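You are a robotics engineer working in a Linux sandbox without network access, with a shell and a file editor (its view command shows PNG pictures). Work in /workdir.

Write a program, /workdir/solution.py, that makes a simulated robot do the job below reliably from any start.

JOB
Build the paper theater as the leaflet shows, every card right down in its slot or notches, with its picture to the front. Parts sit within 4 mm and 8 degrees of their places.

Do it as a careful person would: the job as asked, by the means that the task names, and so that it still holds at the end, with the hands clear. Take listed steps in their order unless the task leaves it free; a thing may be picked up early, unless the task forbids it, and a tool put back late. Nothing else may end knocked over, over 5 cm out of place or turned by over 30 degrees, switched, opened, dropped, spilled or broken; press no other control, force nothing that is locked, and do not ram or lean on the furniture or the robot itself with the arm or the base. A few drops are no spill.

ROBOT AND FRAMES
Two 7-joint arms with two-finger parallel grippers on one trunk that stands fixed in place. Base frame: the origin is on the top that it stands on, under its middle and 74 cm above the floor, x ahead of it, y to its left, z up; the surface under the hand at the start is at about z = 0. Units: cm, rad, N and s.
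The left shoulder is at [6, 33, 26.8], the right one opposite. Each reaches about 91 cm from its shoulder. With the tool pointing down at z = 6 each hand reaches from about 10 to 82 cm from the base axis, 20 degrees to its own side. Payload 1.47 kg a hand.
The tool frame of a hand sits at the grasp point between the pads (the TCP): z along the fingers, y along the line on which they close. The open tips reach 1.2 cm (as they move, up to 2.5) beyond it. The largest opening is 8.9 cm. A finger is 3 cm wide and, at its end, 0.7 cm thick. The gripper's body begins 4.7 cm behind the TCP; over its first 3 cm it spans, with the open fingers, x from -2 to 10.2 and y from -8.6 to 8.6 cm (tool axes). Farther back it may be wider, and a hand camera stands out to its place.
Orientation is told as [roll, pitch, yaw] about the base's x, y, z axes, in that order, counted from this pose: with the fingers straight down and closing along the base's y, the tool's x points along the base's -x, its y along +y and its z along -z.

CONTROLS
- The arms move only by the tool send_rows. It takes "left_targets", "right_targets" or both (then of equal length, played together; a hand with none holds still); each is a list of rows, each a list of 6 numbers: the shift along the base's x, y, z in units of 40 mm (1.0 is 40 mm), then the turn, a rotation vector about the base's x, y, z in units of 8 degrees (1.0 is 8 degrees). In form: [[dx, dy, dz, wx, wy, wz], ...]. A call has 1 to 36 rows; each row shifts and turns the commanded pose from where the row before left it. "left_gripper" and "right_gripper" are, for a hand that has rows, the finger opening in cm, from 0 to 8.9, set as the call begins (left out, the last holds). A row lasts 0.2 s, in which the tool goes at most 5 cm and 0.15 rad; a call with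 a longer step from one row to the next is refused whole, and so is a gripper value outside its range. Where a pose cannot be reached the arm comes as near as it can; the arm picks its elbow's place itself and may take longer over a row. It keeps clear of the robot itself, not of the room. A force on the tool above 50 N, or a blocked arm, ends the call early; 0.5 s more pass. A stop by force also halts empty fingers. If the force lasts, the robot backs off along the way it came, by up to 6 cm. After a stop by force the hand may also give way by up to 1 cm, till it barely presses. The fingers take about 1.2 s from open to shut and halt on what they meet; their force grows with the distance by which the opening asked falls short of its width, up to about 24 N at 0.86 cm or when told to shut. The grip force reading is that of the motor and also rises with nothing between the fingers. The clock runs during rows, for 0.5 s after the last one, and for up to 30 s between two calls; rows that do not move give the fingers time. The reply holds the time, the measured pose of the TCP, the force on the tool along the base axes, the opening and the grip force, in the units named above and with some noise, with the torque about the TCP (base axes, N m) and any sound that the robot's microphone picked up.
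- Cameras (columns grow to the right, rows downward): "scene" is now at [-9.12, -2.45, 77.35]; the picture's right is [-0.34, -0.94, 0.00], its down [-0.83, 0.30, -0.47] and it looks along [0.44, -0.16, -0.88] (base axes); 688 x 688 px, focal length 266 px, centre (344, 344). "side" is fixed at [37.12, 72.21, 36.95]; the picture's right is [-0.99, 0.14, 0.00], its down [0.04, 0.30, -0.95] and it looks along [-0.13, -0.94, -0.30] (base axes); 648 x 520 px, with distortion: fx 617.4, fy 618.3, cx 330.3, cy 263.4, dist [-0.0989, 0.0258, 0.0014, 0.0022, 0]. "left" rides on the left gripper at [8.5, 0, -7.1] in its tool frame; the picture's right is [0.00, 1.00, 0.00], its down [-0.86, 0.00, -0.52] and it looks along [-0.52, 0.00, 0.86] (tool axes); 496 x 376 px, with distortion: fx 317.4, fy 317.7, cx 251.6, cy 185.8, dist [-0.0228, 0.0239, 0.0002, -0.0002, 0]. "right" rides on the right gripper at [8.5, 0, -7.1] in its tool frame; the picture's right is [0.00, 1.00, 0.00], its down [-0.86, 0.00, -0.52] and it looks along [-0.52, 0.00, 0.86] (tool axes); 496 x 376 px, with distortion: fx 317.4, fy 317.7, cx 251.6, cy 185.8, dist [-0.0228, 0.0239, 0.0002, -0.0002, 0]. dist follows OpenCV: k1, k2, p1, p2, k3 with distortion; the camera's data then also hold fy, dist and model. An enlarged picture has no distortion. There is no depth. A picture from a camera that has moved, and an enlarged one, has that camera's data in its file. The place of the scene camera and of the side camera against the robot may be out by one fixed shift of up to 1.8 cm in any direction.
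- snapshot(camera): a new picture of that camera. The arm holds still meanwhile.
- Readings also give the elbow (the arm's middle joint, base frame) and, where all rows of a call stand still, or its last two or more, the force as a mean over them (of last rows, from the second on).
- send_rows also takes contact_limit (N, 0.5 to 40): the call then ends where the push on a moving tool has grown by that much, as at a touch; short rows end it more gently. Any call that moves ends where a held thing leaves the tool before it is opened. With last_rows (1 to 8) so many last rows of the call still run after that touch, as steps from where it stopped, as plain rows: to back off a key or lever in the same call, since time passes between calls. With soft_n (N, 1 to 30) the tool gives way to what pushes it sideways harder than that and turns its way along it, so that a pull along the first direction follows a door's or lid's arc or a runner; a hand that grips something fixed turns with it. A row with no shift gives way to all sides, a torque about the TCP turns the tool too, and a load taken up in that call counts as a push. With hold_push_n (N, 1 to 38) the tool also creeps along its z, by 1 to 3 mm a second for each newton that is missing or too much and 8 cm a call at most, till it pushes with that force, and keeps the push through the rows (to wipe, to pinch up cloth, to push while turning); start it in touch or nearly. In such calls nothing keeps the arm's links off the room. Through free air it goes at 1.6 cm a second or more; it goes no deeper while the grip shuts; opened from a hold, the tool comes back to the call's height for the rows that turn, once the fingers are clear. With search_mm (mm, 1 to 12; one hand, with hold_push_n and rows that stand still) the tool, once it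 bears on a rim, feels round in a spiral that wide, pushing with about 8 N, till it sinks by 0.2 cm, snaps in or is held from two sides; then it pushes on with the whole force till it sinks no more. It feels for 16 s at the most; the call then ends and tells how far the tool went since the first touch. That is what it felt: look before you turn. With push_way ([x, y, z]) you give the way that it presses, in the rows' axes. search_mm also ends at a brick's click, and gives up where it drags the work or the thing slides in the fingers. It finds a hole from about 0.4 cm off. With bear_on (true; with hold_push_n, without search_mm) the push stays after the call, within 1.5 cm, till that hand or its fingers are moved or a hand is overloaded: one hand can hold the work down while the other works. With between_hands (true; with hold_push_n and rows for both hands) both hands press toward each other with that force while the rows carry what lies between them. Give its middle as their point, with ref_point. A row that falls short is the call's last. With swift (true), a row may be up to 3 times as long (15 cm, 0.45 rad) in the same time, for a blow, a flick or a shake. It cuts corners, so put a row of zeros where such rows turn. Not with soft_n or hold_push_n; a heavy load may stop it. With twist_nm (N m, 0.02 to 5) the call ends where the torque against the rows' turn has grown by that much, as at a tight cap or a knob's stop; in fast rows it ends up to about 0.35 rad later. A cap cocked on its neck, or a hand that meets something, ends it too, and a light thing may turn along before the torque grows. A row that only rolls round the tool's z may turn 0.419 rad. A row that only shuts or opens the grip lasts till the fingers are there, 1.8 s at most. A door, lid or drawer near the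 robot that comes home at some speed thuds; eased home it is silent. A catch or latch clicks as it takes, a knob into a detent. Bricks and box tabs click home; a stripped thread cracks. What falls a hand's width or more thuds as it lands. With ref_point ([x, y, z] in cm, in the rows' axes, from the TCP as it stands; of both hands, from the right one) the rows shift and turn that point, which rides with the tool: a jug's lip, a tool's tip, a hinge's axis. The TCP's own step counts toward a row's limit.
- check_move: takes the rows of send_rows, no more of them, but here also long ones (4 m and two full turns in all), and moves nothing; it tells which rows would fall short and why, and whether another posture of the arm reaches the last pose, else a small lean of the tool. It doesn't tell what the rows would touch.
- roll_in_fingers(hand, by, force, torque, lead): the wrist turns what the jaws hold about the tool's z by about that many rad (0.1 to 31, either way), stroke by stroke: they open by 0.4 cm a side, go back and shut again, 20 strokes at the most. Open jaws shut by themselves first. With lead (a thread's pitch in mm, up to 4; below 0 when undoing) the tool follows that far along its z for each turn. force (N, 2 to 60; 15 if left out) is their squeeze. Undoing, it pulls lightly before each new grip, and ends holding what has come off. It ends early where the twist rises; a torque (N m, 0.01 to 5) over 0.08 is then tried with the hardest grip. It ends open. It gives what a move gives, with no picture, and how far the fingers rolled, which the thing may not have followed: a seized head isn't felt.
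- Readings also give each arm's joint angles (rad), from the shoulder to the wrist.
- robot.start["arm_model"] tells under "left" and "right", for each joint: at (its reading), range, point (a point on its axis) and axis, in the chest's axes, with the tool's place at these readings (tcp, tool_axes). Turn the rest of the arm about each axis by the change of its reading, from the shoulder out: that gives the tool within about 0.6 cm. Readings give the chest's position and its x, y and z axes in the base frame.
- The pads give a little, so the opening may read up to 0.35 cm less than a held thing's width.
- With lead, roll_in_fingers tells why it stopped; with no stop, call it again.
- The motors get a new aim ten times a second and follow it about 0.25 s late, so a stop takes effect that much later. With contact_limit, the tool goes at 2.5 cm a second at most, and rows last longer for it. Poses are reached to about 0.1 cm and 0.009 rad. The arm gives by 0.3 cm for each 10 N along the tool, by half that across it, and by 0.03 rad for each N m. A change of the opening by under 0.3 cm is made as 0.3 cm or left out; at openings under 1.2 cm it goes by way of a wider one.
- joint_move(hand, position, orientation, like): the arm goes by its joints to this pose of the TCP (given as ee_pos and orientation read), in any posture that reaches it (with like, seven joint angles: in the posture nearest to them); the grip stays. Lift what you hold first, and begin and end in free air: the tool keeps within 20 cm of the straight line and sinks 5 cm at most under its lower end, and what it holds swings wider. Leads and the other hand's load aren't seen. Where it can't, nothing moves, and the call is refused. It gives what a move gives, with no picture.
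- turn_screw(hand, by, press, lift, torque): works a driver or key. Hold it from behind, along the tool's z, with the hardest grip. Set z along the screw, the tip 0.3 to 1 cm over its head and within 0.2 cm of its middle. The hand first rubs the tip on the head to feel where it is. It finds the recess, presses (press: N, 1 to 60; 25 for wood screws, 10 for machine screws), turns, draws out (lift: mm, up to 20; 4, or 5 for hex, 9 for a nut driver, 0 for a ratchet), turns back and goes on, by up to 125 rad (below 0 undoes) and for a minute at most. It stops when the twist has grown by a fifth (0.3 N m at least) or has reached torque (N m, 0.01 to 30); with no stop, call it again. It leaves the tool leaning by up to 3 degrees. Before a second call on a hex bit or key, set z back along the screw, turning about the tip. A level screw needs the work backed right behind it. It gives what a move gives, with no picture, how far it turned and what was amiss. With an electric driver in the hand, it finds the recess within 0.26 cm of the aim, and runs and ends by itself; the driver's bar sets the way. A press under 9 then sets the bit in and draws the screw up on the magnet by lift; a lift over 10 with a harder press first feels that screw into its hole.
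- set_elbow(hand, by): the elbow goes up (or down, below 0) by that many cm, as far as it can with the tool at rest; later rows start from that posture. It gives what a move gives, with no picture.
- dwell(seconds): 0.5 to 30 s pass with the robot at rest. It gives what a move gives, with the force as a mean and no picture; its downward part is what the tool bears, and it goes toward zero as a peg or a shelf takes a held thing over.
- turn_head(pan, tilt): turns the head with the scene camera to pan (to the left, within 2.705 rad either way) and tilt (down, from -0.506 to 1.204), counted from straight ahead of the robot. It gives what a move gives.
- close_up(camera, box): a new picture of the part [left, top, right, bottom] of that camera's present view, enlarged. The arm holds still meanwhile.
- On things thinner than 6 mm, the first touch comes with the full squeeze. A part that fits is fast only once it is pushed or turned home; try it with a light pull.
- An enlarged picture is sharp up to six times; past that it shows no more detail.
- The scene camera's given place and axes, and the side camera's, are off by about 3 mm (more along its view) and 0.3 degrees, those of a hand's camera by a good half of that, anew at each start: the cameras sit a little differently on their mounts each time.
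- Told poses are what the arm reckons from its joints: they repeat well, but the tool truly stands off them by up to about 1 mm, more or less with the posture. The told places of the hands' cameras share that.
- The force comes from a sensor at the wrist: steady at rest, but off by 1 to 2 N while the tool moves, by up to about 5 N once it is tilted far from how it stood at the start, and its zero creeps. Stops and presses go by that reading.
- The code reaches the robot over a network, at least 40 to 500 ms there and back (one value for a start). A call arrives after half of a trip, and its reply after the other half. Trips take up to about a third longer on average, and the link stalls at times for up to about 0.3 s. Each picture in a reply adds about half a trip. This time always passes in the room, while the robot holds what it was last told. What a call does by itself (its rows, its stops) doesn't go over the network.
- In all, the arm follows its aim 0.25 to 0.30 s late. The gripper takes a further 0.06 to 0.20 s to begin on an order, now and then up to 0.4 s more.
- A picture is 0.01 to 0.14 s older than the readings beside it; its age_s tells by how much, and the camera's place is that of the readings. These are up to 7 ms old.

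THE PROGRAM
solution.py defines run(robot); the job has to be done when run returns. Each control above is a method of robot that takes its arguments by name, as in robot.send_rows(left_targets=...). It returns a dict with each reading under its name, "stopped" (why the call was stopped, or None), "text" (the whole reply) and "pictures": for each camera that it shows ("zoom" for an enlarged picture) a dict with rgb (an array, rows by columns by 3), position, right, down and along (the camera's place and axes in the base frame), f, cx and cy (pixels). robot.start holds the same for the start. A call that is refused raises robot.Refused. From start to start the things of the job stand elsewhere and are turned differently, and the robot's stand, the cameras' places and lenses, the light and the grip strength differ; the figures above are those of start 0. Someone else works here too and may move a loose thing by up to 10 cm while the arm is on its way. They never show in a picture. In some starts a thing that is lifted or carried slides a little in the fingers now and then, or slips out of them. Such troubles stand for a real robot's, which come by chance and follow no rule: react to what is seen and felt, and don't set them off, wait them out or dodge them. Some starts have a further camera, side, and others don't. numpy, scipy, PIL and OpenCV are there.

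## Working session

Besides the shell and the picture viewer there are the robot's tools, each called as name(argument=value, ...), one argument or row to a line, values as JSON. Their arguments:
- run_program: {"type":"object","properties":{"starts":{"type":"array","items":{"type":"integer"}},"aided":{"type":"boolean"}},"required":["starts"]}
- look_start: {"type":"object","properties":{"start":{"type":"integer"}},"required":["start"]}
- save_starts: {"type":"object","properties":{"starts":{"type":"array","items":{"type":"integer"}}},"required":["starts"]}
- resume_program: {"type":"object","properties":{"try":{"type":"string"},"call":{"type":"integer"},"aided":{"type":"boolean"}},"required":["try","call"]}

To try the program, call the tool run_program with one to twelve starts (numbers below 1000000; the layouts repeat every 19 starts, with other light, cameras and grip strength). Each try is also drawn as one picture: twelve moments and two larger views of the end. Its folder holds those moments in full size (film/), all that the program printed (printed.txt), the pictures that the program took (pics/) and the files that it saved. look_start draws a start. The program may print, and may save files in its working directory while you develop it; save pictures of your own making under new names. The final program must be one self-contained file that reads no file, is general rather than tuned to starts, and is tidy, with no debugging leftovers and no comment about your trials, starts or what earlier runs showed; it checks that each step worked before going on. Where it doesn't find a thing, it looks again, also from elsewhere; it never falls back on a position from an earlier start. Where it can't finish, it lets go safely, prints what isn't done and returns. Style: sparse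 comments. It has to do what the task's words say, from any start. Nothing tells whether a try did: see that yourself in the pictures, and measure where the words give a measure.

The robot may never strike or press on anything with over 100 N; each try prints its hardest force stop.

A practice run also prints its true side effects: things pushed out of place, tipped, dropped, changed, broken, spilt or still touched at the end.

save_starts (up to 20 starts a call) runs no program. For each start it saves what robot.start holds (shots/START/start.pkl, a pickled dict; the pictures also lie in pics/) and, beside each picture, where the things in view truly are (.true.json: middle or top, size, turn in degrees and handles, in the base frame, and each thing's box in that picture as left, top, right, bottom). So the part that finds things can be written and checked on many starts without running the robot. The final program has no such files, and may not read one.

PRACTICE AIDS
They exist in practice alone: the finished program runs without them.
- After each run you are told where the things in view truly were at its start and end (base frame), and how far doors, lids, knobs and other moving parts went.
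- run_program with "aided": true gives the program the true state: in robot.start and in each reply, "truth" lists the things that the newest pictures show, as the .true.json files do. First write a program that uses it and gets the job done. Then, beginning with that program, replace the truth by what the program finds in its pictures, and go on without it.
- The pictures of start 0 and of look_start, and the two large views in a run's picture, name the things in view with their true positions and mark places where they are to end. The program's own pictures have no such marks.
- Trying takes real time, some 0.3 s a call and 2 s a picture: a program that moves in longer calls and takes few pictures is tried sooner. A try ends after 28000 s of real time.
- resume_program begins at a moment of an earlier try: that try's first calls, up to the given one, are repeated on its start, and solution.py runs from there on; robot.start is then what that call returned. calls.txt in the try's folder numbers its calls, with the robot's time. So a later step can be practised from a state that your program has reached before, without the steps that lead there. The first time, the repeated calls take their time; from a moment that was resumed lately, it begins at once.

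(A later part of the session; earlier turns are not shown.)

```bash
cd /workdir; ls -la . src dev; wc -l src/*.py; cat src/a_kit.py
```

```text
.:
total 96
drwxr-xr-x  8 agent agent  4096 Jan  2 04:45 .
drwxr-xr-x 22 root  root   4096 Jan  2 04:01 ..
drwxr-xr-x  2 agent agent  4096 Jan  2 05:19 dev
drwxr-xr-x  2 agent agent  4096 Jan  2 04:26 pics
drwxr-xr-x  8 agent agent  4096 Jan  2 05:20 runs
drwxr-xr-x 21 agent agent  4096 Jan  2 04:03 shots
-rw-r--r--  1 agent agent 63413 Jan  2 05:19 solution.py
drwxr-xr-x  2 agent agent  4096 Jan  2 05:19 src
drwxr-xr-x  3 agent agent  4096 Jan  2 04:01 start0

dev:
total 15368
drwxr-xr-x 2 agent agent     4096 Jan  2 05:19 .
drwxr-xr-x 8 agent agent     4096 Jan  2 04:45 ..
-rw-r--r-- 1 agent agent     1106 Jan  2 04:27 an.py
-rw-r--r-- 1 agent agent 15627779 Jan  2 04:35 cards.pkl
-rw-r--r-- 1 agent agent     1188 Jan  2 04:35 cards_rect.py
-rw-r--r-- 1 agent agent      608 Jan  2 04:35 cards_rect2.py
-rw-r--r-- 1 agent agent     1072 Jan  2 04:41 kin0.py
-rw-r--r-- 1 agent agent     1568 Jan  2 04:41 kin1.py
-rw-r--r-- 1 agent agent      986 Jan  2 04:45 layouts.py
-rw-r--r-- 1 agent agent     2254 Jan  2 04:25 lib0.py
-rw-r--r-- 1 agent agent      857 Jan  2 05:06 mk.py
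-rw-r--r-- 1 agent agent      795 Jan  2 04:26 mont.py
-rw-r--r-- 1 agent agent      990 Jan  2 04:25 p1.py
-rw-r--r-- 1 agent agent     2627 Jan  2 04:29 p2.py
-rw-r--r-- 1 agent agent     1625 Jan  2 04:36 p3.py
-rw-r--r-- 1 agent agent     1026 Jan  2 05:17 rl.py
-rw-r--r-- 1 agent agent     1563 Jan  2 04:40 slots.py
-rw-r--r-- 1 agent agent     1270 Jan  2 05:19 t_cmd.py
-rw-r--r-- 1 agent agent      927 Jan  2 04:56 t_find.py
-rw-r--r-- 1 agent agent     1062 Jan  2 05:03 t_plan.py
-rw-r--r-- 1 agent agent     1176 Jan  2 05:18 t_res.py
-rw-r--r-- 1 agent agent     1554 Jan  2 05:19 t_rim.py
-rw-r--r-- 1 agent agent     2398 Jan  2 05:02 t_show.py
-rw-r--r-- 1 agent agent     6512 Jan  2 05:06 wrap.py
-rw-r--r-- 1 agent agent      138 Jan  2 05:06 x_pics.py
-rw-r--r-- 1 agent agent      948 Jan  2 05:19 x_probe.py

src:
total 72
drwxr-xr-x 2 agent agent  4096 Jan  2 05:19 .
drwxr-xr-x 8 agent agent  4096 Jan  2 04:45 ..
-rw-r--r-- 1 agent agent 10188 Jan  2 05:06 a_kit.py
-rw-r--r-- 1 agent agent 14533 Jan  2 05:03 b_arm.py
-rw-r--r-- 1 agent agent 13484 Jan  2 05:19 c_vision.py
-rw-r--r-- 1 agent agent  3388 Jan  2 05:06 d_rig.py
-rw-r--r-- 1 agent agent 14360 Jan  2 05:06 e_job.py
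  249 src/a_kit.py
  274 src/b_arm.py
  276 src/c_vision.py
   77 src/d_rig.py
  328 src/e_job.py
 1204 total
"""Builds the paper theater card by card, in the leaflet's order.

Lengths are in cm, angles in rad, poses are 4 x 4 matrices in the robot's base frame.
A card's or board's own frame has x to the right (seen from the front), y to the back
and z up, with the origin under its middle.
"""
import copy
import math
from collections import namedtuple

import cv2
import numpy as np
from scipy.ndimage import gaussian_filter1d, maximum_filter1d
from scipy.spatial.transform import Rotation

HANDS = ("left", "right")
deg = math.radians


class Trouble(Exception):
    """A step did not work out."""


# ---------------------------------------------------------------- geometry

def shift(x=0.0, y=0.0, z=0.0):
    pose = np.eye(4)
    pose[:3, 3] = x, y, z
    return pose


def turn(x=0.0, y=0.0, z=0.0):
    pose = np.eye(4)
    pose[:3, :3] = cv2.Rodrigues(np.array([x, y, z], float))[0]
    return pose


def planar(x, y, yaw):
    return shift(x, y) @ turn(z=yaw)


def yaw_of(pose):
    return math.atan2(pose[1, 0], pose[0, 0])


def wrap(angle):
    return (angle + np.pi) % (2 * np.pi) - np.pi


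def apply(pose, points):
    return np.asarray(points, float) @ pose[:3, :3].T + pose[:3, 3]


def inverse(pose):
    return np.linalg.inv(pose)


def rotvec(matrix):
    return Rotation.from_matrix(matrix[..., :3, :3]).as_rotvec()


def norm(vectors):
    return np.linalg.norm(vectors, axis=-1)


def upright(outline, y=0.0):
    outline = np.asarray(outline, float)
    return np.insert(outline, 1, y, axis=-1)


def corners(box):
    return np.array([[x, y, z] for x in box[0:2] for y in box[2:4] for z in box[4:6]])


# ---------------------------------------------------------------- the kit

HALF_THICK = 0.15
TAB = 1.5


def mirrored(half):
    return half + [(-u, z) for u, z in half[::-1] if u]


def tab(half_width):
    return [(half_width - 0.2, 0), (half_width, 0.2), (half_width, TAB)]


def notch(u, edge, depth, funnel):
    """A funnelled notch, counter-clockwise; depth is below 0 in a top edge."""
    way = np.sign(depth)
    side = [(0.18 + funnel, edge), (0.18, edge + way * funnel), (0.18, edge + depth)]
    return [(u - way * du, z) for du, z in side] + [(u + way * du, z) for du, z in side[::-1]]


def arc(u, z, a, b, start, end, count):
    return [(u + a * math.cos(t), z + b * math.sin(t))
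            for t in np.radians(np.linspace(start, end, count))]


def tall_outline(half_tab):
    return mirrored(tab(half_tab) + [(9.5, TAB), (9.5, 14)] + notch(8, 14, -1.2, 0.3))


def hill_outline():
    crest = [(u, 6.7 + 0.8 * math.sin(math.pi * (u + 1.4) / 7.6)) for u in np.linspace(8.8, -8.8, 17)]
    foot = tab(7) + [(8.8, TAB)]
    return foot + crest + [(-u, z) for u, z in foot[::-1]]


def fence_outline():
    half = tab(6) + [(8, TAB), (8, 2.1)]
    for u in np.arange(7.5, 0, -1.25):
        half += [(u + 0.31, 2.1), (u + 0.31, 3.3), (u, 3.7), (u - 0.31, 3.3), (u - 0.31, 2.1)]
    return mirrored(half + [(0.31, 2.1), (0.31, 3.3), (0, 3.7)])


def hanger_outline(bar, ornaments):
    below = []
    for u, shape in ornaments:
        below += [(u - 0.25, bar)] + [(u + du, z) for du, z in shape] + [(u + 0.25, bar)]
    return (notch(-8, bar, 0.5, 0.3) + below + notch(8, bar, 0.5, 0.3)
            + [(9.5, bar), (9.5, bar + 1.8), (-9.5, bar + 1.8), (-9.5, bar)])


ARCH_WINDOW = arc(0, 9.2, 7.4, 3.05, 180, 0, 15) + [(7.4, 2.35), (-7.4, 2.35)]
STAR = [(-0.25, 1.7), (-0.35, 1.5), (-1.14, 1.37), (-0.63, 0.77), (-0.7, 0), (0, 0.3),
        (0.7, 0), (0.63, 0.77), (1.14, 1.37), (0.35, 1.5), (0.25, 1.7)]
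MOON = arc(0, 1.4, 1.4, 1.4, 100, 440, 18)
CLOUD = (arc(0, 1.2, 1.1, 1.1, 103, 160, 4) + arc(-1.1, 0.8, 0.8, 0.8, 90, 270, 7)
         + arc(1.2, 0.7, 0.7, 0.7, -90, 90, 7) + arc(0, 1.2, 1.1, 1.1, 12, 77, 4))
PINE = mirrored(tab(1.2) + [(1.4, TAB), (1.4, 1.9), (0.5, 1.9), (0.5, 2.5), (2.7, 2.5), (1.4, 4.3),
                            (2.2, 4.3), (1.03, 6.1), (1.6, 6.1), (0, 9.3)])
COTTAGE = mirrored(tab(2) + [(2.5, TAB), (2.5, 4.5), (3.1, 4.5), (1.9, 6.9)])
COTTAGE[7:7] = [(1.5, 6.9), (1.5, 7.7), (0.85, 7.7), (0.85, 6.9)]
HEDGEHOG = (tab(1.7) + [(2.7, TAB), (3.25, 1.8), (2.95, 2.27), (3.38, 2.72), (2.95, 3.1), (3.25, 3.55),
                        (2.7, 3.77), (2.8, 4.3), (2.2, 4.4), (2.2, 4.95), (1.3, 5.2), (0.3, 5.4),
                        (-0.7, 5.1), (-1.7, 4.3), (-3.6, 3.25), (-3.6, 2.95), (-2.4, 2.1), (-2.4, TAB)]
            + [(-u, z) for u, z in tab(1.7)[::-1]])
TOADSTOOL = mirrored(tab(0.9) + [(1.1, TAB), (0.65, 4.1)] + arc(0, 4.1, 2.1, 2.2, 0, 82, 7))
RAIL = mirrored(notch(6, 0, 1.0, 0.4) + [(7.5, 0), (7.5, 3.4)] + notch(2.4, 3.4, -0.9, 0.28))

Grip = namedtuple("Grip", "u z lean")


class Card:
    """A part of the kit: its shape, its row in a holder and its seat in the theater."""

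    def __init__(self, name, hue, outline, packed, seat, grips, travel=(TAB, 1.15), release=np.eye(4), window=None):
        self.name = name
        self.hue = hue
        self.loops = [np.array(loop, float) for loop in (outline, window) if loop]
        self.holder, u, v = packed
        self.packed = shift(u, v, 0.5)
        self.seats = [shift(*seat[:3]) @ turn(z=yaw) for yaw in seat[3:] or (0,)]
        self.grips = grips
        self.travel, self.engaged = travel
        self.release = release
        self.push = 8 if grips[0].lean == 0 else 3.5
        self.tries = ([(0, 0), (0, 0.15), (0, -0.15)] if self.travel == TAB else
                      [(0, 0), (0.25, 0), (-0.25, 0), (0, 0.25), (0, -0.25)])
        self.height = self.loops[0][:, 1].max()
        self.half_width = np.abs(self.loops[0][:, 0]).max()
        self.board, self.place = self.holder, self.packed
        mask = np.zeros((150, 200), np.uint8)
        cv2.fillPoly(mask, [np.round(loop * 10 + (100, 0)).astype(np.int32) for loop in self.loops], 1)
        rows, columns = np.nonzero(mask[::6, ::6])
        self.inside = upright(np.stack([columns * 0.6 - 10, rows * 0.6], 1))
        self.points = np.vstack([self.inside, upright(outline_samples(self.loops, 0.6)[0]), upright(self.loops[0])])
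        self.strips = []
        for row in range(0, 150, 5):
            ends = np.flatnonzero(np.diff(np.r_[0, mask[row:row + 5].any(0), 0])) / 10 - 10.05
            self.strips += [(a, b, row / 10, min(row / 10 + 0.5, self.height)) for a, b in ends.reshape(-1, 2)]


def outline_samples(loops, step, margin=0.0):
    """Evenly spread points on counter-clockwise loops, and the outward normals there."""
    points, normals = [], []
    for loop in loops:
        loop = np.asarray(loop, float)
        for a, b in zip(loop, np.roll(loop, -1, 0)):
            length = norm(b - a)
            if length > 2 * margin + 0.05:
                along = (b - a) / length
                count = max(1, round((length - 2 * margin) / step))
                for s in margin + (np.arange(count) + 0.5) * (length - 2 * margin) / count:
                    points.append(a + s * along)
                    normals.append((along[1], -along[0]))
    return np.array(points), np.array(normals)


def top_grips(z, places=(0,), lowest=0.0):
    """Finger tips at height z of the card, upright or leaning in the card's plane."""
    return [Grip(u - 0.8 * math.sin(lean), max(z, lowest + 1.55 * abs(math.sin(lean))), lean)
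            for u in places for lean in np.radians([0, 15, -15, 28, -28, 40, -40])]


def end_grips(height_left, height_right):
    """Leaning grips at a card's ends, which keep the knuckles beside a taller neighbour."""
    return [Grip(side * u, z, side * deg(lean))
            for u, lean in ((8.3, 36), (7.8, 45), (8.6, 30))
            for side, z in ((-1, height_left), (1, height_right))]


def part_way(depth, tilt):
    """Where the night sky leaves the knuckles no room, a card is let go part way in, tilted forward."""
    return shift(z=TAB) @ turn(x=tilt) @ shift(z=-depth)


def make_kit():
    """The cards in the leaflet's order."""
    across = (np.pi / 2, -np.pi / 2)
    rail_grips = top_grips(1.7, (0, 4.4, -4.4), 1.6)
    return [
        Card("night sky", 228, tall_outline(8), ("sky", 0, 7.2), (0, 6, 0.7), top_grips(11.3)),
        Card("hill", 165, hill_outline(), ("arch", 0, 3.6), (0, 3.6, 0.7), end_grips(4.1, 3.7)),
        Card("pine tree", 125, PINE, ("sky", 5.2, 0), (-4.6, 1.2, 0.7), top_grips(7.5), release=part_way(0.8, deg(2))),
        Card("cottage", 25, COTTAGE, ("arch", 4, -3.6), (3.4, 1.2, 0.7), top_grips(5.4), release=part_way(0.55, deg(5))),
        Card("hedgehog", 22, HEDGEHOG, ("sky", -4.2, 0), (-1.2, -1.2, 0.7), top_grips(3.2, (0.5,))),
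        Card("toadstool", 10, TOADSTOOL, ("arch", -5, -3.6), (5.6, -1.2, 0.7), top_grips(4.1)),
        Card("fence", 95, fence_outline(), ("sky", 0, -7.2), (0, -3.6, 0.7), top_grips(1.85, (0, 3.75, -3.75), 1.8)),
        Card("stage arch", 345, tall_outline(7.5), ("arch", 0, 7.2), (0, -6, 0.7), top_grips(11.6), window=ARCH_WINDOW),
        Card("left rail", 32, RAIL, ("arch", 0, -7.2), (-8, 0, 12.5, *across), rail_grips, travel=(2.2, 0.55)),
        Card("right rail", 32, RAIL, ("sky", 0, -3.6), (8, 0, 12.5, *across), rail_grips, travel=(2.2, 0.55)),
        Card("moon hanger", 48, hanger_outline(5.2, ((-2.6, STAR), (3, MOON))), ("sky", 0, 3.6), (0, 2.4, 9.3),
             top_grips(4.7), travel=(1.4, 0.25)),
        Card("cloud hanger", 262, hanger_outline(3.9, ((-4.8, CLOUD), (4.8, CLOUD))), ("arch", 0, 0), (0, -2.4, 10.6),
             top_grips(3.4), travel=(1.4, 0.25)),
    ]


class Board:
    """The theater's base or a card holder: a slotted block; a slot is (u, v, half length)."""

    def __init__(self, name, half_depth, top, slots):
        self.name = name
        self.half_size = (10.5, half_depth)
        self.top = top
        self.slots = slots
        self.pose = None


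def make_boards():
    base = [(0, 6, 8.17), (0, 3.6, 7.17), (-4.6, 1.2, 1.37), (3.4, 1.2, 2.17),
            (-1.2, -1.2, 1.87), (5.6, -1.2, 1.07), (0, -3.6, 6.17), (0, -6, 7.67)]
    rows = [(0, v, 9.97) for v in (-7.2, -3.6, 0, 3.6, 7.2)]
    return {"base": Board("theater base", 7.6, 2.2, base),
            "sky": Board("holder with the night sky", 8.8, 1.8, rows),
            "arch": Board("holder with the stage arch", 8.8, 1.8, rows)}
```

```bash
cd /workdir; cat src/b_arm.py
```

```text
# ---------------------------------------------------------------- the arms

TOOL_DOWN = np.diag([-1.0, 1, -1, 1])
TIP = 2.45

# Spheres (link, x, y, z, radius) round the right arm stretched upward, from its shoulder.
LINK_SPHERES = np.array([
    (0, 0, 0, -23, 5.5), (0, 0, 0, -17, 4.8), (0, 0, 0, -11, 4.8), (1, 0, 0, -5, 4.8), (1, 0, 0, 0, 5.3),
    (2, 0, 7, 0, 4.8), (2, 0, 7, 5.5, 4.6), (2, 0, 6.5, 11, 4.6), (2, 0, 0, 12, 4.8), (2, 0, 0, 17, 4.6),
    (3, 0, 0, 22, 4.8), (3, 2, 2, 26, 5), (3, 5.2, 2, 29.3, 5.2),
    (4, 5.2, -6.5, 29.3, 4.8), (4, -2.5, -6, 36.5, 4.8), (4, -2.5, 0, 37, 4.8), (4, -2.5, 0, 42.5, 4.6),
    (4, -2.5, 0, 48, 4.4), (5, -2.5, -1, 53, 4.2), (5, -2.5, -4, 58.5, 3.8), (5, -2.5, -3.5, 63.5, 4.2),
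    (6, -2.5, 2, 63.5, 4.2), (6, -6.5, 1, 63.5, 4.2), (6, -10.1, 0, 62, 4.2), (6, -10.1, 0, 68, 4.2)])
HAND_SPHERES = np.array([
    (0, 0, -16, 4.3), (0, 2, -12, 3.6), (0, -2, -12, 3.6), (0, 2.6, -7, 3.1), (0, -2.6, -7, 3.1),
    (0, 4.5, -4.2, 1.6), (0, -4.5, -4.2, 1.6), (0, 0, -2.5, 2.7), (0, 0, 0.8, 2),
    (9.3, 0, -8.2, 2.2), (6, 0, -10.8, 1.5), (-4.4, 0, -10, 2.5)])
MAST_SPHERES = np.array([(0, 0, 3.5, 5.5), (0, 0, 10.5, 3.5), (4, 0, 10.5, 2.4), (6, 1.2, 10.5, 1.5),
                         (6, -1.2, 10.5, 1.5), (-12, 0, 78, 9)]
                        + [(3.2 - 0.29 * z, 0, z, 2.8) for z in range(15, 72, 4)])


def other_hand(hand):
    return HANDS[1 - HANDS.index(hand)]


def hand_boxes(opening):
    """Boxes (x, x, y, y, z, z) round the gripper, in the tool frame."""
    gap = opening / 2
    sided = [(1.55, 0, 0.72, -1.6, TIP), (0.8, 0.7, 1.4, -1.9, 1.55), (1.4, 0.3, 1.7, -2.2, -1.6),
             (0.9, 1.2, 2.3, -2.8, -2.1), (1.4, 0.3, 2.0, -4.7, -2.2), (0.9, 1.8, 3.0, -4.2, -2.8),
             (0.65, 2.8, 5.25, -6, -3.45)]
    boxes = [(-x, x, *sorted((side * (gap + inner), side * (gap + outer))), back, front)
             for x, inner, outer, back, front in sided for side in (-1, 1)]
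    return np.array(boxes + [(-2.7, 2.7, -5.1, 5.1, -10, -4.7), (-3.7, 3.7, -4.9, 4.9, -19, -10),
                             (-5.8, -3, -2, 2, -11.9, -8.2), (7.6, 11, -1.3, 1.3, -9.9, -6.5),
                             (3, 9, -0.6, 0.6, -12.8, -9)])


def box_distance(boxes, points):
    """The least distance from any of the points to any of the boxes; below 0 inside."""
    out = np.maximum(boxes[:, 0::2] - points[:, None], points[:, None] - boxes[:, 1::2])
    return (norm(np.maximum(out, 0)) + np.minimum(out.max(-1), 0)).min(initial=99.0)


def sphere_gap(a, b):
    """For each posture, the least gap between two sets of spheres (x, y, z, radius)."""
    distance = norm(a[..., :, None, :3] - b[..., None, :, :3])
    return (distance - a[..., :, None, 3] - b[..., None, :, 3]).min((-1, -2))


class Kinematics:
    """One arm's joints, for many postures at a time."""

    def __init__(self, name, start):
        model = start["arm_model"][name]
        chest = shift(*start["chest position"])
        chest[:3, :3] = np.array(start["chest axes"]).T
        self.side = 1 if name == "left" else -1
        self.low, self.high = np.array(model["range"]).T
        points, axes, undo = [], [], chest
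        for point, axis, angle in zip(np.array(model["point"]), np.array(model["axis"]), model["at"]):
            axis = axis / norm(axis)
            points.append(apply(undo, point))
            axes.append(undo[:3, :3] @ axis)
            undo = undo @ shift(*point) @ turn(*(-angle * axis)) @ shift(*-point)
        self.points, self.axes = np.array(points), np.array(axes)
        self.skews = np.cross(np.eye(3), self.axes[:, None])
        tool = shift(*model["tcp"]) @ turn(*rotvec(np.array(model["tool_axes"]).T))
        self.tool = undo @ tool
        self.links = np.r_[LINK_SPHERES[:, 0].astype(int), [7] * len(HAND_SPHERES)]
        self.centres = np.vstack([self.points[0] + LINK_SPHERES[:, 1:4] * (1, -self.side, 1),
                                  apply(self.tool, HAND_SPHERES[:, :3])])
        self.radii = np.r_[LINK_SPHERES[:, 4], HAND_SPHERES[:, 3]]

    def frames(self, q):
        sin, cos = np.sin(q)[..., None, None], np.cos(q)[..., None, None]
        steps = np.tile(np.eye(4), (len(q), 7, 1, 1))
        steps[..., :3, :3] += sin * self.skews + (1 - cos) * (self.skews @ self.skews)
        steps[..., :3, 3] = self.points - (steps[..., :3, :3] @ self.points[..., None])[..., 0]
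        frames = [np.tile(np.eye(4), (len(q), 1, 1))]
        for joint in range(7):
            frames.append(frames[-1] @ steps[:, joint])
        return np.stack(frames, 1)

    def tool_poses(self, q):
        return self.frames(q)[:, 7] @ self.tool

    def spheres(self, q):
        frames = self.frames(q)[:, self.links]
        centres = (frames[..., :3, :3] @ self.centres[..., None])[..., 0] + frames[..., :3, 3]
        return np.concatenate([centres, np.broadcast_to(self.radii[:, None], (*centres.shape[:2], 1))], -1)

    def solve(self, q, pose, rounds, free=False):
        """Least-motion postures for a tool pose, which of them reach it, and how nimble they are."""
        for _ in range(rounds + 1):
            frames = self.frames(q)
            tool = frames[:, 7] @ self.tool
            error = np.hstack([(pose[:3, 3] - tool[:, :3, 3]) / 30,
                               rotvec(pose[:3, :3] @ tool[:, :3, :3].transpose(0, 2, 1))])
            axes = (frames[:, :7, :3, :3] @ self.axes[..., None])[..., 0]
            points = (frames[:, :7, :3, :3] @ self.points[..., None])[..., 0] + frames[:, :7, :3, 3]
            jacobian = np.concatenate([np.cross(axes, tool[:, None, :3, 3] - points) / 30, axes], -1)
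            square = jacobian.transpose(0, 2, 1) @ jacobian
            step = (jacobian @ np.linalg.solve(square + 1e-3 * np.eye(6), error[..., None]))[..., 0]
            q = q + step * np.minimum(1, 0.6 / (np.abs(step).max(1, keepdims=True) + 1e-9))
            if free:
                q[:, 0::2] = wrap(q[:, 0::2])
            q = np.clip(q, self.low + 0.02, self.high - 0.02)
        return q, norm(error) < 0.003, np.sqrt(np.abs(np.linalg.eigvalsh(square)[:, 0]))

    def seeds(self, pose):
        reach = pose[:3, 3] - 25 * pose[:3, 2] - self.points[0]
        bearing = -self.side * math.atan2(reach[1], reach[0])
        return np.array([(wrap(bearing + swing), lean, -swing, 2.2, twist, 1.2, roll)
                         for swing in np.linspace(-1.6, 1.6, 9) for lean, twist in ((-0.6, -0.3 * swing), (0.3, 0))
                         for roll in (-1.5, 1.5)])

    def joint_room(self, q):
        return np.minimum(q - self.low, self.high - q).min(-1)


def short_of(value, wanted):
    return np.maximum(wanted - value, 0)


Station = namedtuple("Station", "cost low posture")
Plan = namedtuple("Plan", "cost hand hold seat pick place")
CRUISE = 19.5
TOO_COSTLY = 40
PARKED = np.array([-1.25, -0.55, 0, 1.95, 0, 1.74, 0])
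RELEASE_OPENING = 0.8


def pick_opening(card):
    """Wide enough for a card that leans in its slot."""
    return 0.95 + 0.07 * card.height


class Planner:
    """Chooses hands, grips and postures that keep clear of the robot and of what stands about."""

    def __init__(self, start, boards, cards):
        self.arms = {hand: Kinematics(hand, start) for hand in HANDS}
        self.boards, self.cards = boards, cards

    def standing(self, skip=None):
        """The cards that stand in a holder or in the theater, with their poses."""
        for card in self.cards:
            if card is not skip and card.board and self.boards[card.board].pose is not None:
                yield card, self.boards[card.board].pose @ card.place

    def leaflet_gap(self, spheres):
        """The leaflet leans back from somewhere behind the base, in front of the wall."""
        base = self.boards["base"]
        foot = 43.0
        if base.pose is not None:
            foot = max(foot, base.pose[0, 3] + np.abs(base.pose[0, :2]) @ base.half_size + 1)
        x, z, radius = spheres[..., 0], spheres[..., 2], spheres[..., 3]
        slope = np.maximum(0.81 * (foot - x) + 0.59 * z, z - 27)
        return (np.minimum(slope, 70 - x) - radius).min(-1)

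    def gaps(self, hand, q, carried=None):
        """The gaps of the arm and its load to the robot itself, to the room and to the table."""
        arm = self.arms[hand]
        fixed = np.vstack([MAST_SPHERES, self.arms[other_hand(hand)].spheres(PARKED[None])[0]])
        spheres, links = arm.spheres(q), arm.links
        if carried is not None:
            tools = arm.tool_poses(q)
            load = carried @ tools[:, :3, :3].transpose(0, 2, 1) + tools[:, None, :3, 3]
            spheres = np.concatenate([spheres, np.pad(load, ((0, 0), (0, 0), (0, 1)))], 1)
            links = np.r_[links, [7] * len(carried)]
        body = np.minimum.reduce([sphere_gap(spheres[:, links >= 5], spheres[:, links <= 2]),
                                  sphere_gap(spheres[:, links == 7], spheres[:, (links == 3) | (links == 4)]),
                                  sphere_gap(spheres[:, links >= 2], fixed)])
        wrist = spheres[:, (links >= 3) & (links <= 6)]
        room = np.minimum(self.leaflet_gap(spheres), (wrist[..., 2] - wrist[..., 3]).min(1) - 15)
        return body, room, (spheres[..., 2] - spheres[..., 3])[:, links == 7].min(1)

    def route(self, hand, start, goal, carried=None):
        """Postures through which the arm swings to a goal, above all that stands on the table."""
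        def clearance(*postures):
            q = np.vstack([np.linspace(a, b, 16) for a, b in zip(postures, postures[1:])])
            body, room, height = self.gaps(hand, q, carried)
            return min(min(gap.min() - min(wanted, gap[0], gap[-1]), 0)
                       for gap, wanted in ((body, 1), (room, 1), (height, 18)))

        if clearance(start, goal) > -0.4:
            return [goal]
        arm = self.arms[hand]
        between = np.linspace(start, goal, 5)[1:4]
        detours = []
        for q, tool in zip(between, arm.tool_poses(between)):
            for rise, inward in ((8, 0), (16, 0), (8, 0.4), (16, 0.4), (16, 0.8)):
                toward = inward * ((32, 12 * arm.side) - tool[:2, 3])
                detours.append(arm.solve(q[None], shift(*toward, rise) @ tool, 8)[0][0])
        via = max(detours, key=lambda q: clearance(start, q, goal) - 0.1 * (norm(q - start) + norm(goal - q)))
        return [via, goal] if clearance(start, via, goal) > clearance(start, goal) else [goal]

    def station(self, hand, low, rise=0.0):
        """The best posture from which the tool goes straight down to a pose."""
        arm = self.arms[hand]
        q, reached, _ = arm.solve(arm.seeds(low), low, 18, free=True)
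        q = q[reached]
        if not len(q):
            return Station(99, low, None)
        cost = np.zeros(len(q))
        for height in np.linspace(0, rise, 1 + math.ceil(rise / 5)):
            q, reached, nimble = arm.solve(q, shift(z=height) @ low, 3)
            body, room, _ = self.gaps(hand, q)
            cost = np.maximum(cost, 99 * ~reached + 0.4 * short_of(body, 4) ** 2 + 0.6 * short_of(room, 2) ** 2
                              + 150 * short_of(arm.joint_room(q), 0.25) ** 2 + 200 * short_of(nimble, 0.2) ** 2
                              + 0.15 * (q[:, 2] ** 2 + q[:, 4] ** 2))
        return Station(cost.min(), low, q[cost.argmin()])

    def best_station(self, hand, poses):
        station = min((self.station(hand, pose) for pose in poses), key=lambda option: option.cost)
        if station.cost > TOO_COSTLY:
            raise Trouble(f"the {hand} hand does not reach a place to look from")
        return station

    def card_gap(self, tool, opening, skip):
        """The gap of the gripper to the standing cards on its way down to a pose."""
        points = np.vstack([apply(pose, card.points) for card, pose in self.standing(skip)] + [np.zeros((0, 3))])
        points = points[norm(points[:, :2] - tool[:2, 3]) < 20]
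        boxes = hand_boxes(opening)
        return min(box_distance(boxes, apply(inverse(shift(z=up) @ tool), points))
                   for up in (0, 1, 2.5, 5, 8)) - HALF_THICK

    def card_station(self, card, hand, hold, pose, opening, wanted_gap):
        """The station above the tool's pose for a card's pose; hold is the card's pose in the tool frame."""
        tool = pose @ inverse(hold)
        station = self.station(hand, tool, max(CRUISE - pose[2, 3], 9))
        crowding = 20 * short_of(self.card_gap(tool, opening, card), wanted_gap) ** 2
        return station._replace(cost=station.cost + crowding)

    def pick_station(self, card, hand, hold):
        return self.card_station(card, hand, hold, self.boards[card.board].pose @ card.place, pick_opening(card), 0.5)

    def place_station(self, card, hand, hold, seat):
        return self.card_station(card, hand, hold, self.boards["base"].pose @ seat @ card.release, RELEASE_OPENING, 0.3)

    def plan(self, card, barred=()):
        """The best way to move a card to its seat."""
        places = [self.boards[name].pose[:3, 3] for name in (card.board, "base")]
        options = []
        for hand in HANDS:
            far = sum(short_of(55, norm(place - self.arms[hand].points[0])) for place in places)
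            for grip in card.grips:
                for flip in (0, np.pi):
                    tool = shift(grip.u, 0, grip.z) @ turn(y=grip.lean) @ turn(z=flip) @ TOOL_DOWN @ shift(z=-TIP)
                    cost = (0.03 * far + 0.25 * abs(abs(grip.u) - abs(card.grips[0].u))
                            + 2.5 * abs(abs(grip.lean) - abs(card.grips[0].lean)))
                    camera_above = tool[2, 0] > -0.1
                    if camera_above:
                        options.append((cost, hand, inverse(tool)))
        best = None
        for cost, hand, hold in sorted(options, key=lambda option: option[0]):
            if best and cost + 0.3 >= best.cost:
                break
            if any(hand == plan.hand and np.allclose(hold, plan.hold) for plan in barred):
                continue
            pick = self.pick_station(card, hand, hold)
            if best and cost + pick.cost >= best.cost:
                continue
            for seat in card.seats:
                place = self.place_station(card, hand, hold, seat)
                if not best or cost + pick.cost + place.cost < best.cost:
                    best = Plan(cost + pick.cost + place.cost, hand, hold, seat, pick, place)
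        if not best or best.cost > TOO_COSTLY:
            raise Trouble("no hand reaches both the card and its place")
        return best
```

```bash
cd /workdir; cat src/c_vision.py
```

```text
# ---------------------------------------------------------------- pictures

WOOD = np.array([2.5, -1.5, -0.25], np.float32)
DARK = np.full(3, -0.4, np.float32)
MOUTH = 0.195
CARD_PLANE = turn(x=np.pi / 2)


class View:
    """A picture, its camera, and the parts of it that known things hide."""

    def __init__(self, picture):
        self.rgb = picture["rgb"].astype(np.float32)
        self.pose = np.eye(4)
        self.pose[:3] = np.column_stack([picture[key] for key in ("right", "down", "along", "position")])
        self.focal = np.array([picture["f"], picture.get("fy", picture["f"])])
        self.centre = np.array([picture["cx"], picture["cy"]]) - 0.5
        self.lens = picture.get("dist", np.zeros(5))
        self.clear = np.pad(np.ones(np.subtract(self.rgb.shape[:2], 4), np.uint8), 2)

    def project(self, points):
        local = apply(inverse(self.pose), points)
        flat = np.clip(local[..., :2] / np.maximum(local[..., 2:], 0.1), -4, 4)
        k1, k2, p1, p2, _ = self.lens
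        square = (flat ** 2).sum(-1, keepdims=True)
        bent = flat * (1 + k1 * square + k2 * square ** 2 + 2 * (flat @ (p2, p1))[..., None]) + square * (p2, p1)
        return bent * self.focal + self.centre

    def sample(self, points):
        """The colours at a grid of points, and which of them are in plain sight."""
        pixels = self.project(points).astype(np.float32)
        return (cv2.remap(self.rgb, pixels, None, cv2.INTER_LINEAR),
                cv2.remap(self.clear, pixels, None, cv2.INTER_NEAREST) > 0)

    def eye(self, pose):
        """The camera's place in another frame."""
        return apply(inverse(pose), self.pose[:3, 3])

    def pixel(self, pose):
        return norm(self.eye(pose)) / self.focal[0]

    def behind(self, solids):
        """This view without the parts that convex solids hide."""
        view = copy.copy(self)
        view.clear = self.clear.copy()
        if len(solids):
            for pixels in np.clip(self.project(np.array(solids)), -3000, 3000).astype(np.int32):
                hull = cv2.convexHull(pixels)
                cv2.fillConvexPoly(view.clear, hull, 0)
                cv2.polylines(view.clear, [hull], True, 0, 4)
        return view


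def finger_solids(tool, opening):
    return [apply(tool, corners(box)) for box in hand_boxes(opening)[:14]]


def card_solids(card, pose, floor=0.0):
    """Convex pieces that cover a card above a height, with room for a slight lean."""
    solids = np.array([corners((a, b, -1, 1, max(low, floor), high)) for a, b, low, high in card.strips if high > floor])
    solids[..., 1] *= HALF_THICK + 0.02 * solids[..., 2]
    return list(apply(pose, solids))


def tint_share(view, card, pose):
    """How much of a card's face shows the card's main hue, and how much of the face is in sight."""
    colours, clear = view.sample(apply(pose, card.inside[card.inside[:, 2] > 0.3 * card.height])[None])
    hue, saturation, _ = cv2.cvtColor(colours / 255, cv2.COLOR_RGB2HSV)[0].T
    alike = (np.abs(wrap(np.radians(hue - card.hue))) < deg(22)) & (saturation > 0.15)
    return (alike & clear[0]).sum() / (clear.sum() + 1), clear.mean()


Edges = namedtuple("Edges", "points normals")
Fit = namedtuple("Fit", "pose quality count")


def flat_edges(loops, z, step, margin=0.0):
    points, normals = outline_samples(loops, step, margin)
    return Edges(np.insert(points, 2, z, axis=1), np.insert(normals, 2, 0, axis=1))


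def joined(parts):
    return Edges(*(np.vstack(column) for column in zip(*parts)))


def chosen(edges, which):
    return Edges(edges.points[which], edges.normals[which])


def facing(edges, eye):
    """How squarely the side faces at these edges are turned to the eye."""
    sight = eye - edges.points
    return (sight * edges.normals).sum(1) / norm(sight)


def board_edges(board, eye):
    """A board's outline and its slots' rims; the normals point away from the wood."""
    a, b = board.half_size
    outline = flat_edges([[(-a, -b), (a, -b), (a, b), (-a, b)]], board.top, 0.6, 0.8)
    outline.points[facing(outline, eye) > 0, 2] = 0
    rims = [[(u - half + 0.07, v - MOUTH), (u - half + 0.07, v + MOUTH),
             (u + half - 0.07, v + MOUTH), (u + half - 0.07, v - MOUTH)] for u, v, half in board.slots]
    return joined([outline, flat_edges(rims, board.top, 0.7, 0.15)])


def card_edges(card, eye):
    """A card's outline in its own plane: that of the near face, and of the far one where it shows."""
    edges = flat_edges(card.loops, math.copysign(HALF_THICK, eye[2]), 0.08 * math.sqrt(card.half_width + card.height), 0.06)
    far = chosen(edges, facing(edges, eye) > 0.35)
    return joined([edges, Edges(far.points * (1, 1, -1), far.normals)])


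def finger_edges():
    """A finger's outline from outside: x across it, y from its tip toward the wrist."""
    pad = flat_edges([[(-1.6, 0), (1.6, 0), (1.6, 4), (-1.6, 4)]], 0, 0.15, 0.35)
    link = flat_edges([[(-1.4, 4.3), (1.4, 4.3), (1.4, 6.8), (-1.4, 6.8)]], 0.5, 0.3)
    return joined([chosen(pad, pad.normals[:, 1] < 0.5), chosen(link, np.abs(link.normals[:, 0]) > 0.5)])


def edge_strength(view, pose, edges, offsets, inside, blur=1.0):
    """How sharply the colour changes at offsets along the normals; inside is the colour that must fall."""
    points = apply(pose, edges.points[:, None] + offsets[:, None] * edges.normals[:, None])
    along = (np.cross(edges.normals, (0, 0, 0.08)) @ pose[:3, :3].T)[:, None]
    colours, clear = view.sample(points)
    colours = (colours + view.sample(points + along)[0] + view.sample(points - along)[0]) / 3
    pixel = view.pixel(pose) / (offsets[1] - offsets[0])
    width = max(0.7 * pixel, blur)
    slope = gaussian_filter1d(colours, width, axis=1, order=1, mode="nearest") * math.hypot(width, pixel)
    level = (colours[clear].mean() if clear.any() else 0) + 30
    return (norm(slope) if inside is None else -slope @ inside) / (0.06 * level) * clear, clear


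def levers(edges, eye):
    """How far each edge seems to move along its normal for small shifts and turns of its frame."""
    sight = eye - edges.points
    normals = edges.normals.copy()
    normals[:, 2] = -(normals * sight).sum(1) / sight[:, 2]
    return np.hstack([normals, np.cross(edges.points, normals)])


def nudge(move):
    return shift(*move[:3]) @ turn(*move[3:])


def vote(view, pose, edges, inside, reach, swing):
    """The pose, within a reach and a swing in the edges' plane, at which most of them show."""
    lever = levers(edges, view.eye(pose))[:, [0, 1, 5]]
    arm = np.abs(lever[:, 2]).max()
    grain = max(reach, swing * arm / 1.5) / 12
    count = math.ceil((1.5 * reach + swing * arm) / (grain / 2)) + 2
    strength, clear = edge_strength(view, pose, edges, np.arange(-count, count + 1) * grain / 2, inside, 1.5)
    strength = maximum_filter1d(np.tanh(strength / 2.5), 3, axis=1)
    strength = np.where(clear, strength, strength[clear].mean() if clear.any() else 0)
    spans = [np.linspace(-span, span, 1 + 2 * math.ceil(span * scale / grain))
             for span, scale in ((reach, 1), (reach, 1), (swing, arm))]
    moves = np.stack(np.meshgrid(*spans), -1).reshape(-1, 3)
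    places = np.rint(moves @ lever.T / (grain / 2)).astype(int) + count
    scores = strength[np.arange(len(lever)), places].sum(1) - norm(moves * (1, 1, arm)) / reach
    return pose @ planar(*moves[scores.argmax()])


def nearest_edges(view, pose, edges, inside, reach):
    """The edges in sight, how far off their places they show, and which of them show at all."""
    offsets = np.linspace(-1.25 * reach, 1.25 * reach, 41)
    strength, clear = edge_strength(view, pose, edges, offsets, inside)
    seen = clear.all(1)
    strength = strength[seen]
    peaks = (strength[:, 1:-1] > strength[:, :-2]) & (strength[:, 1:-1] >= strength[:, 2:])
    best = (peaks * strength[:, 1:-1] * short_of((offsets[1:-1] / (1.3 * reach)) ** 2, 1)).argmax(1)
    rows = np.arange(len(best))
    before, at, after = (strength[rows, best + k] for k in range(3))
    between = np.clip(0.5 * (before - after) / np.minimum(before - 2 * at + after, -1e-6), -0.5, 0.5)
    off = offsets[best + 1] + between * (offsets[1] - offsets[0])
    return chosen(edges, seen), off, peaks[rows, best] & (at > 0.45) & (np.abs(off) < reach)


def robust_solve(lever, off, scale, prior, so_far):
    """Least squares in which outliers count for little and the whole move is pulled toward zero."""
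    move = np.zeros(lever.shape[1])
    pull = 1 / np.square(prior)
    for _ in range(6):
        weights = 1 / (scale ** 2 + (off - lever @ move) ** 2)
        move = np.linalg.solve((lever.T * weights) @ lever + np.diag(pull), lever.T @ (weights * off) - pull * so_far)
    return move


def refine(view, pose, edges, inside, prior):
    """Fits edges closely; the quality is the share of those in sight that show at their places."""
    slack = 0.1 + 0.5 * view.pixel(pose)
    total = np.zeros(6)
    for reach in (2.2 * slack, 1.6 * slack, 1.4 * slack):
        seen, off, shows = nearest_edges(view, pose, edges, inside, reach)
        lever = levers(seen, view.eye(pose))
        move = robust_solve(lever[shows], off[shows], 0.4 * reach, prior, total)
        total += move
        pose = pose @ nudge(move)
    good = shows & (np.abs(off - lever @ move) < slack)
    across = np.abs(seen.normals[:, 0]) > 0.7
    return Fit(pose, min((good[part].sum() + 2) / (part.sum() + 2) for part in (across, ~across)), good.sum())


def fit_board(view, board, pose, cards, reach):
    """Fits a board near a pose; cards are (card, pose on the board) for those that stand on it."""
    def without_cards(at):
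        return view.behind([solid for card, local in cards
                            for solid in card_solids(card, at @ local, board.top - local[2, 3])])

    while reach > 0.3:
        pose = vote(without_cards(pose), pose, board_edges(board, view.eye(pose)), WOOD, reach, reach / 14)
        reach /= 4
    height = 0.001 * view.eye(pose)[2] if view.eye(pose)[2] < 60 else 0.5
    fit = refine(without_cards(pose), pose, board_edges(board, view.eye(pose)), WOOD, (0.1, 0.1, height, 1e-4, 1e-4, 0.01))
    return fit._replace(pose=planar(*fit.pose[:2, 3], yaw_of(fit.pose)))


def fit_card(view, card, pose, reach, swing, depth=0.3, lean=1e-4):
    """Fits a card's outline, mainly within the plane in which it is expected."""
    middle = shift(y=card.height / 2)
    plane = pose @ CARD_PLANE
    edges = card_edges(card, view.eye(plane))
    about_middle = edges._replace(points=edges.points - middle[:3, 3])
    while reach > 0.2:
        plane = vote(view, plane @ middle, about_middle, None, reach, swing) @ inverse(middle)
        reach, swing = reach / 3.5, swing / 3.5
    fit = refine(view, plane, edges, None, (0.3, 0.3, depth, lean, 1e-4, 0.05))
    return fit._replace(pose=fit.pose @ inverse(CARD_PLANE))


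def camera_fix(views, board, pose):
    """From views of a bare board all round: the camera's error on its mount, the board's pose, the scatter."""
    fix, total = np.eye(4), np.zeros(12)
    prior = np.repeat([0.25, 0.003, 1, 1e-4], 3)
    prior[8], prior[11] = 1e-3, 0.1
    for reach in (0.9, 0.5, 0.3, 0.2, 0.2):
        rows, offs, seen_count = [], [], 0
        for told in views:
            view = copy.copy(told)
            view.pose = told.pose @ fix
            seen, off, shows = nearest_edges(view, pose, board_edges(board, view.eye(pose)), WOOD, reach)
            lever = levers(seen, view.eye(pose))[shows]
            to_camera = inverse(view.pose) @ pose
            normals = lever[:, :3] @ to_camera[:3, :3].T
            rows.append(np.hstack([-normals, -np.cross(apply(to_camera, seen.points[shows]), normals), lever]))
            offs.append(off[shows])
            seen_count += len(off)
        rows, offs = np.vstack(rows), np.concatenate(offs)
        move = robust_solve(rows, offs, 0.4 * reach, prior, total)
        total += move
        fix, pose = fix @ nudge(move[:6]), pose @ nudge(move[6:])
    good = np.abs(offs - rows @ move) < 0.12
    return fix, Fit(planar(*pose[:2, 3], yaw_of(pose)), good.sum() / (seen_count + 1), good.sum())


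def board_guesses(view, board, middle, span, count):
    """Poses round a middle at which a patch of wood of a board's size shows."""
    cell, half = 0.5, 30
    x, y = (centre + np.arange(-extent, extent + cell, cell) for centre, extent in zip(middle, np.add(span, half * cell)))
    colours, clear = view.sample(np.stack(np.broadcast_arrays(x[None], y[:, None], board.top), -1))
    red, blue = colours[..., 0], colours[..., 2]
    wood = (np.clip(((red - blue) / (red + blue + 5) - 0.14) / 0.06, -1, 1) * clear).astype(np.float32)
    grid = np.stack(np.meshgrid(*[np.arange(-half, half + 1) * cell] * 2), -1)
    yaws = np.radians(np.arange(0, 180, 5))
    scores = []
    for yaw in yaws:
        out = (np.abs(grid @ turn(z=yaw)[:2, :2]) - board.half_size).max(-1)
        template = 0.3 * (out < 0) + 0.7 * ((out < 0) & (out > -2)) - 1.0 * ((out > 0) & (out < 2))
        scores.append(cv2.matchTemplate(wood, (template / np.abs(template).sum()).astype(np.float32), cv2.TM_CCORR))
    scores = np.array(scores)
    for _ in range(count):
        k, row, column = np.unravel_index(scores.argmax(), scores.shape)
        if scores[k, row, column] < 0.2:
            return
        yield planar(x[column + half], y[row + half], yaws[k])
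        scores[np.abs(wrap(2 * (yaws - yaws[k]))) < 1.2, max(row - 12, 0):row + 13, max(column - 12, 0):column + 13] = -1
```

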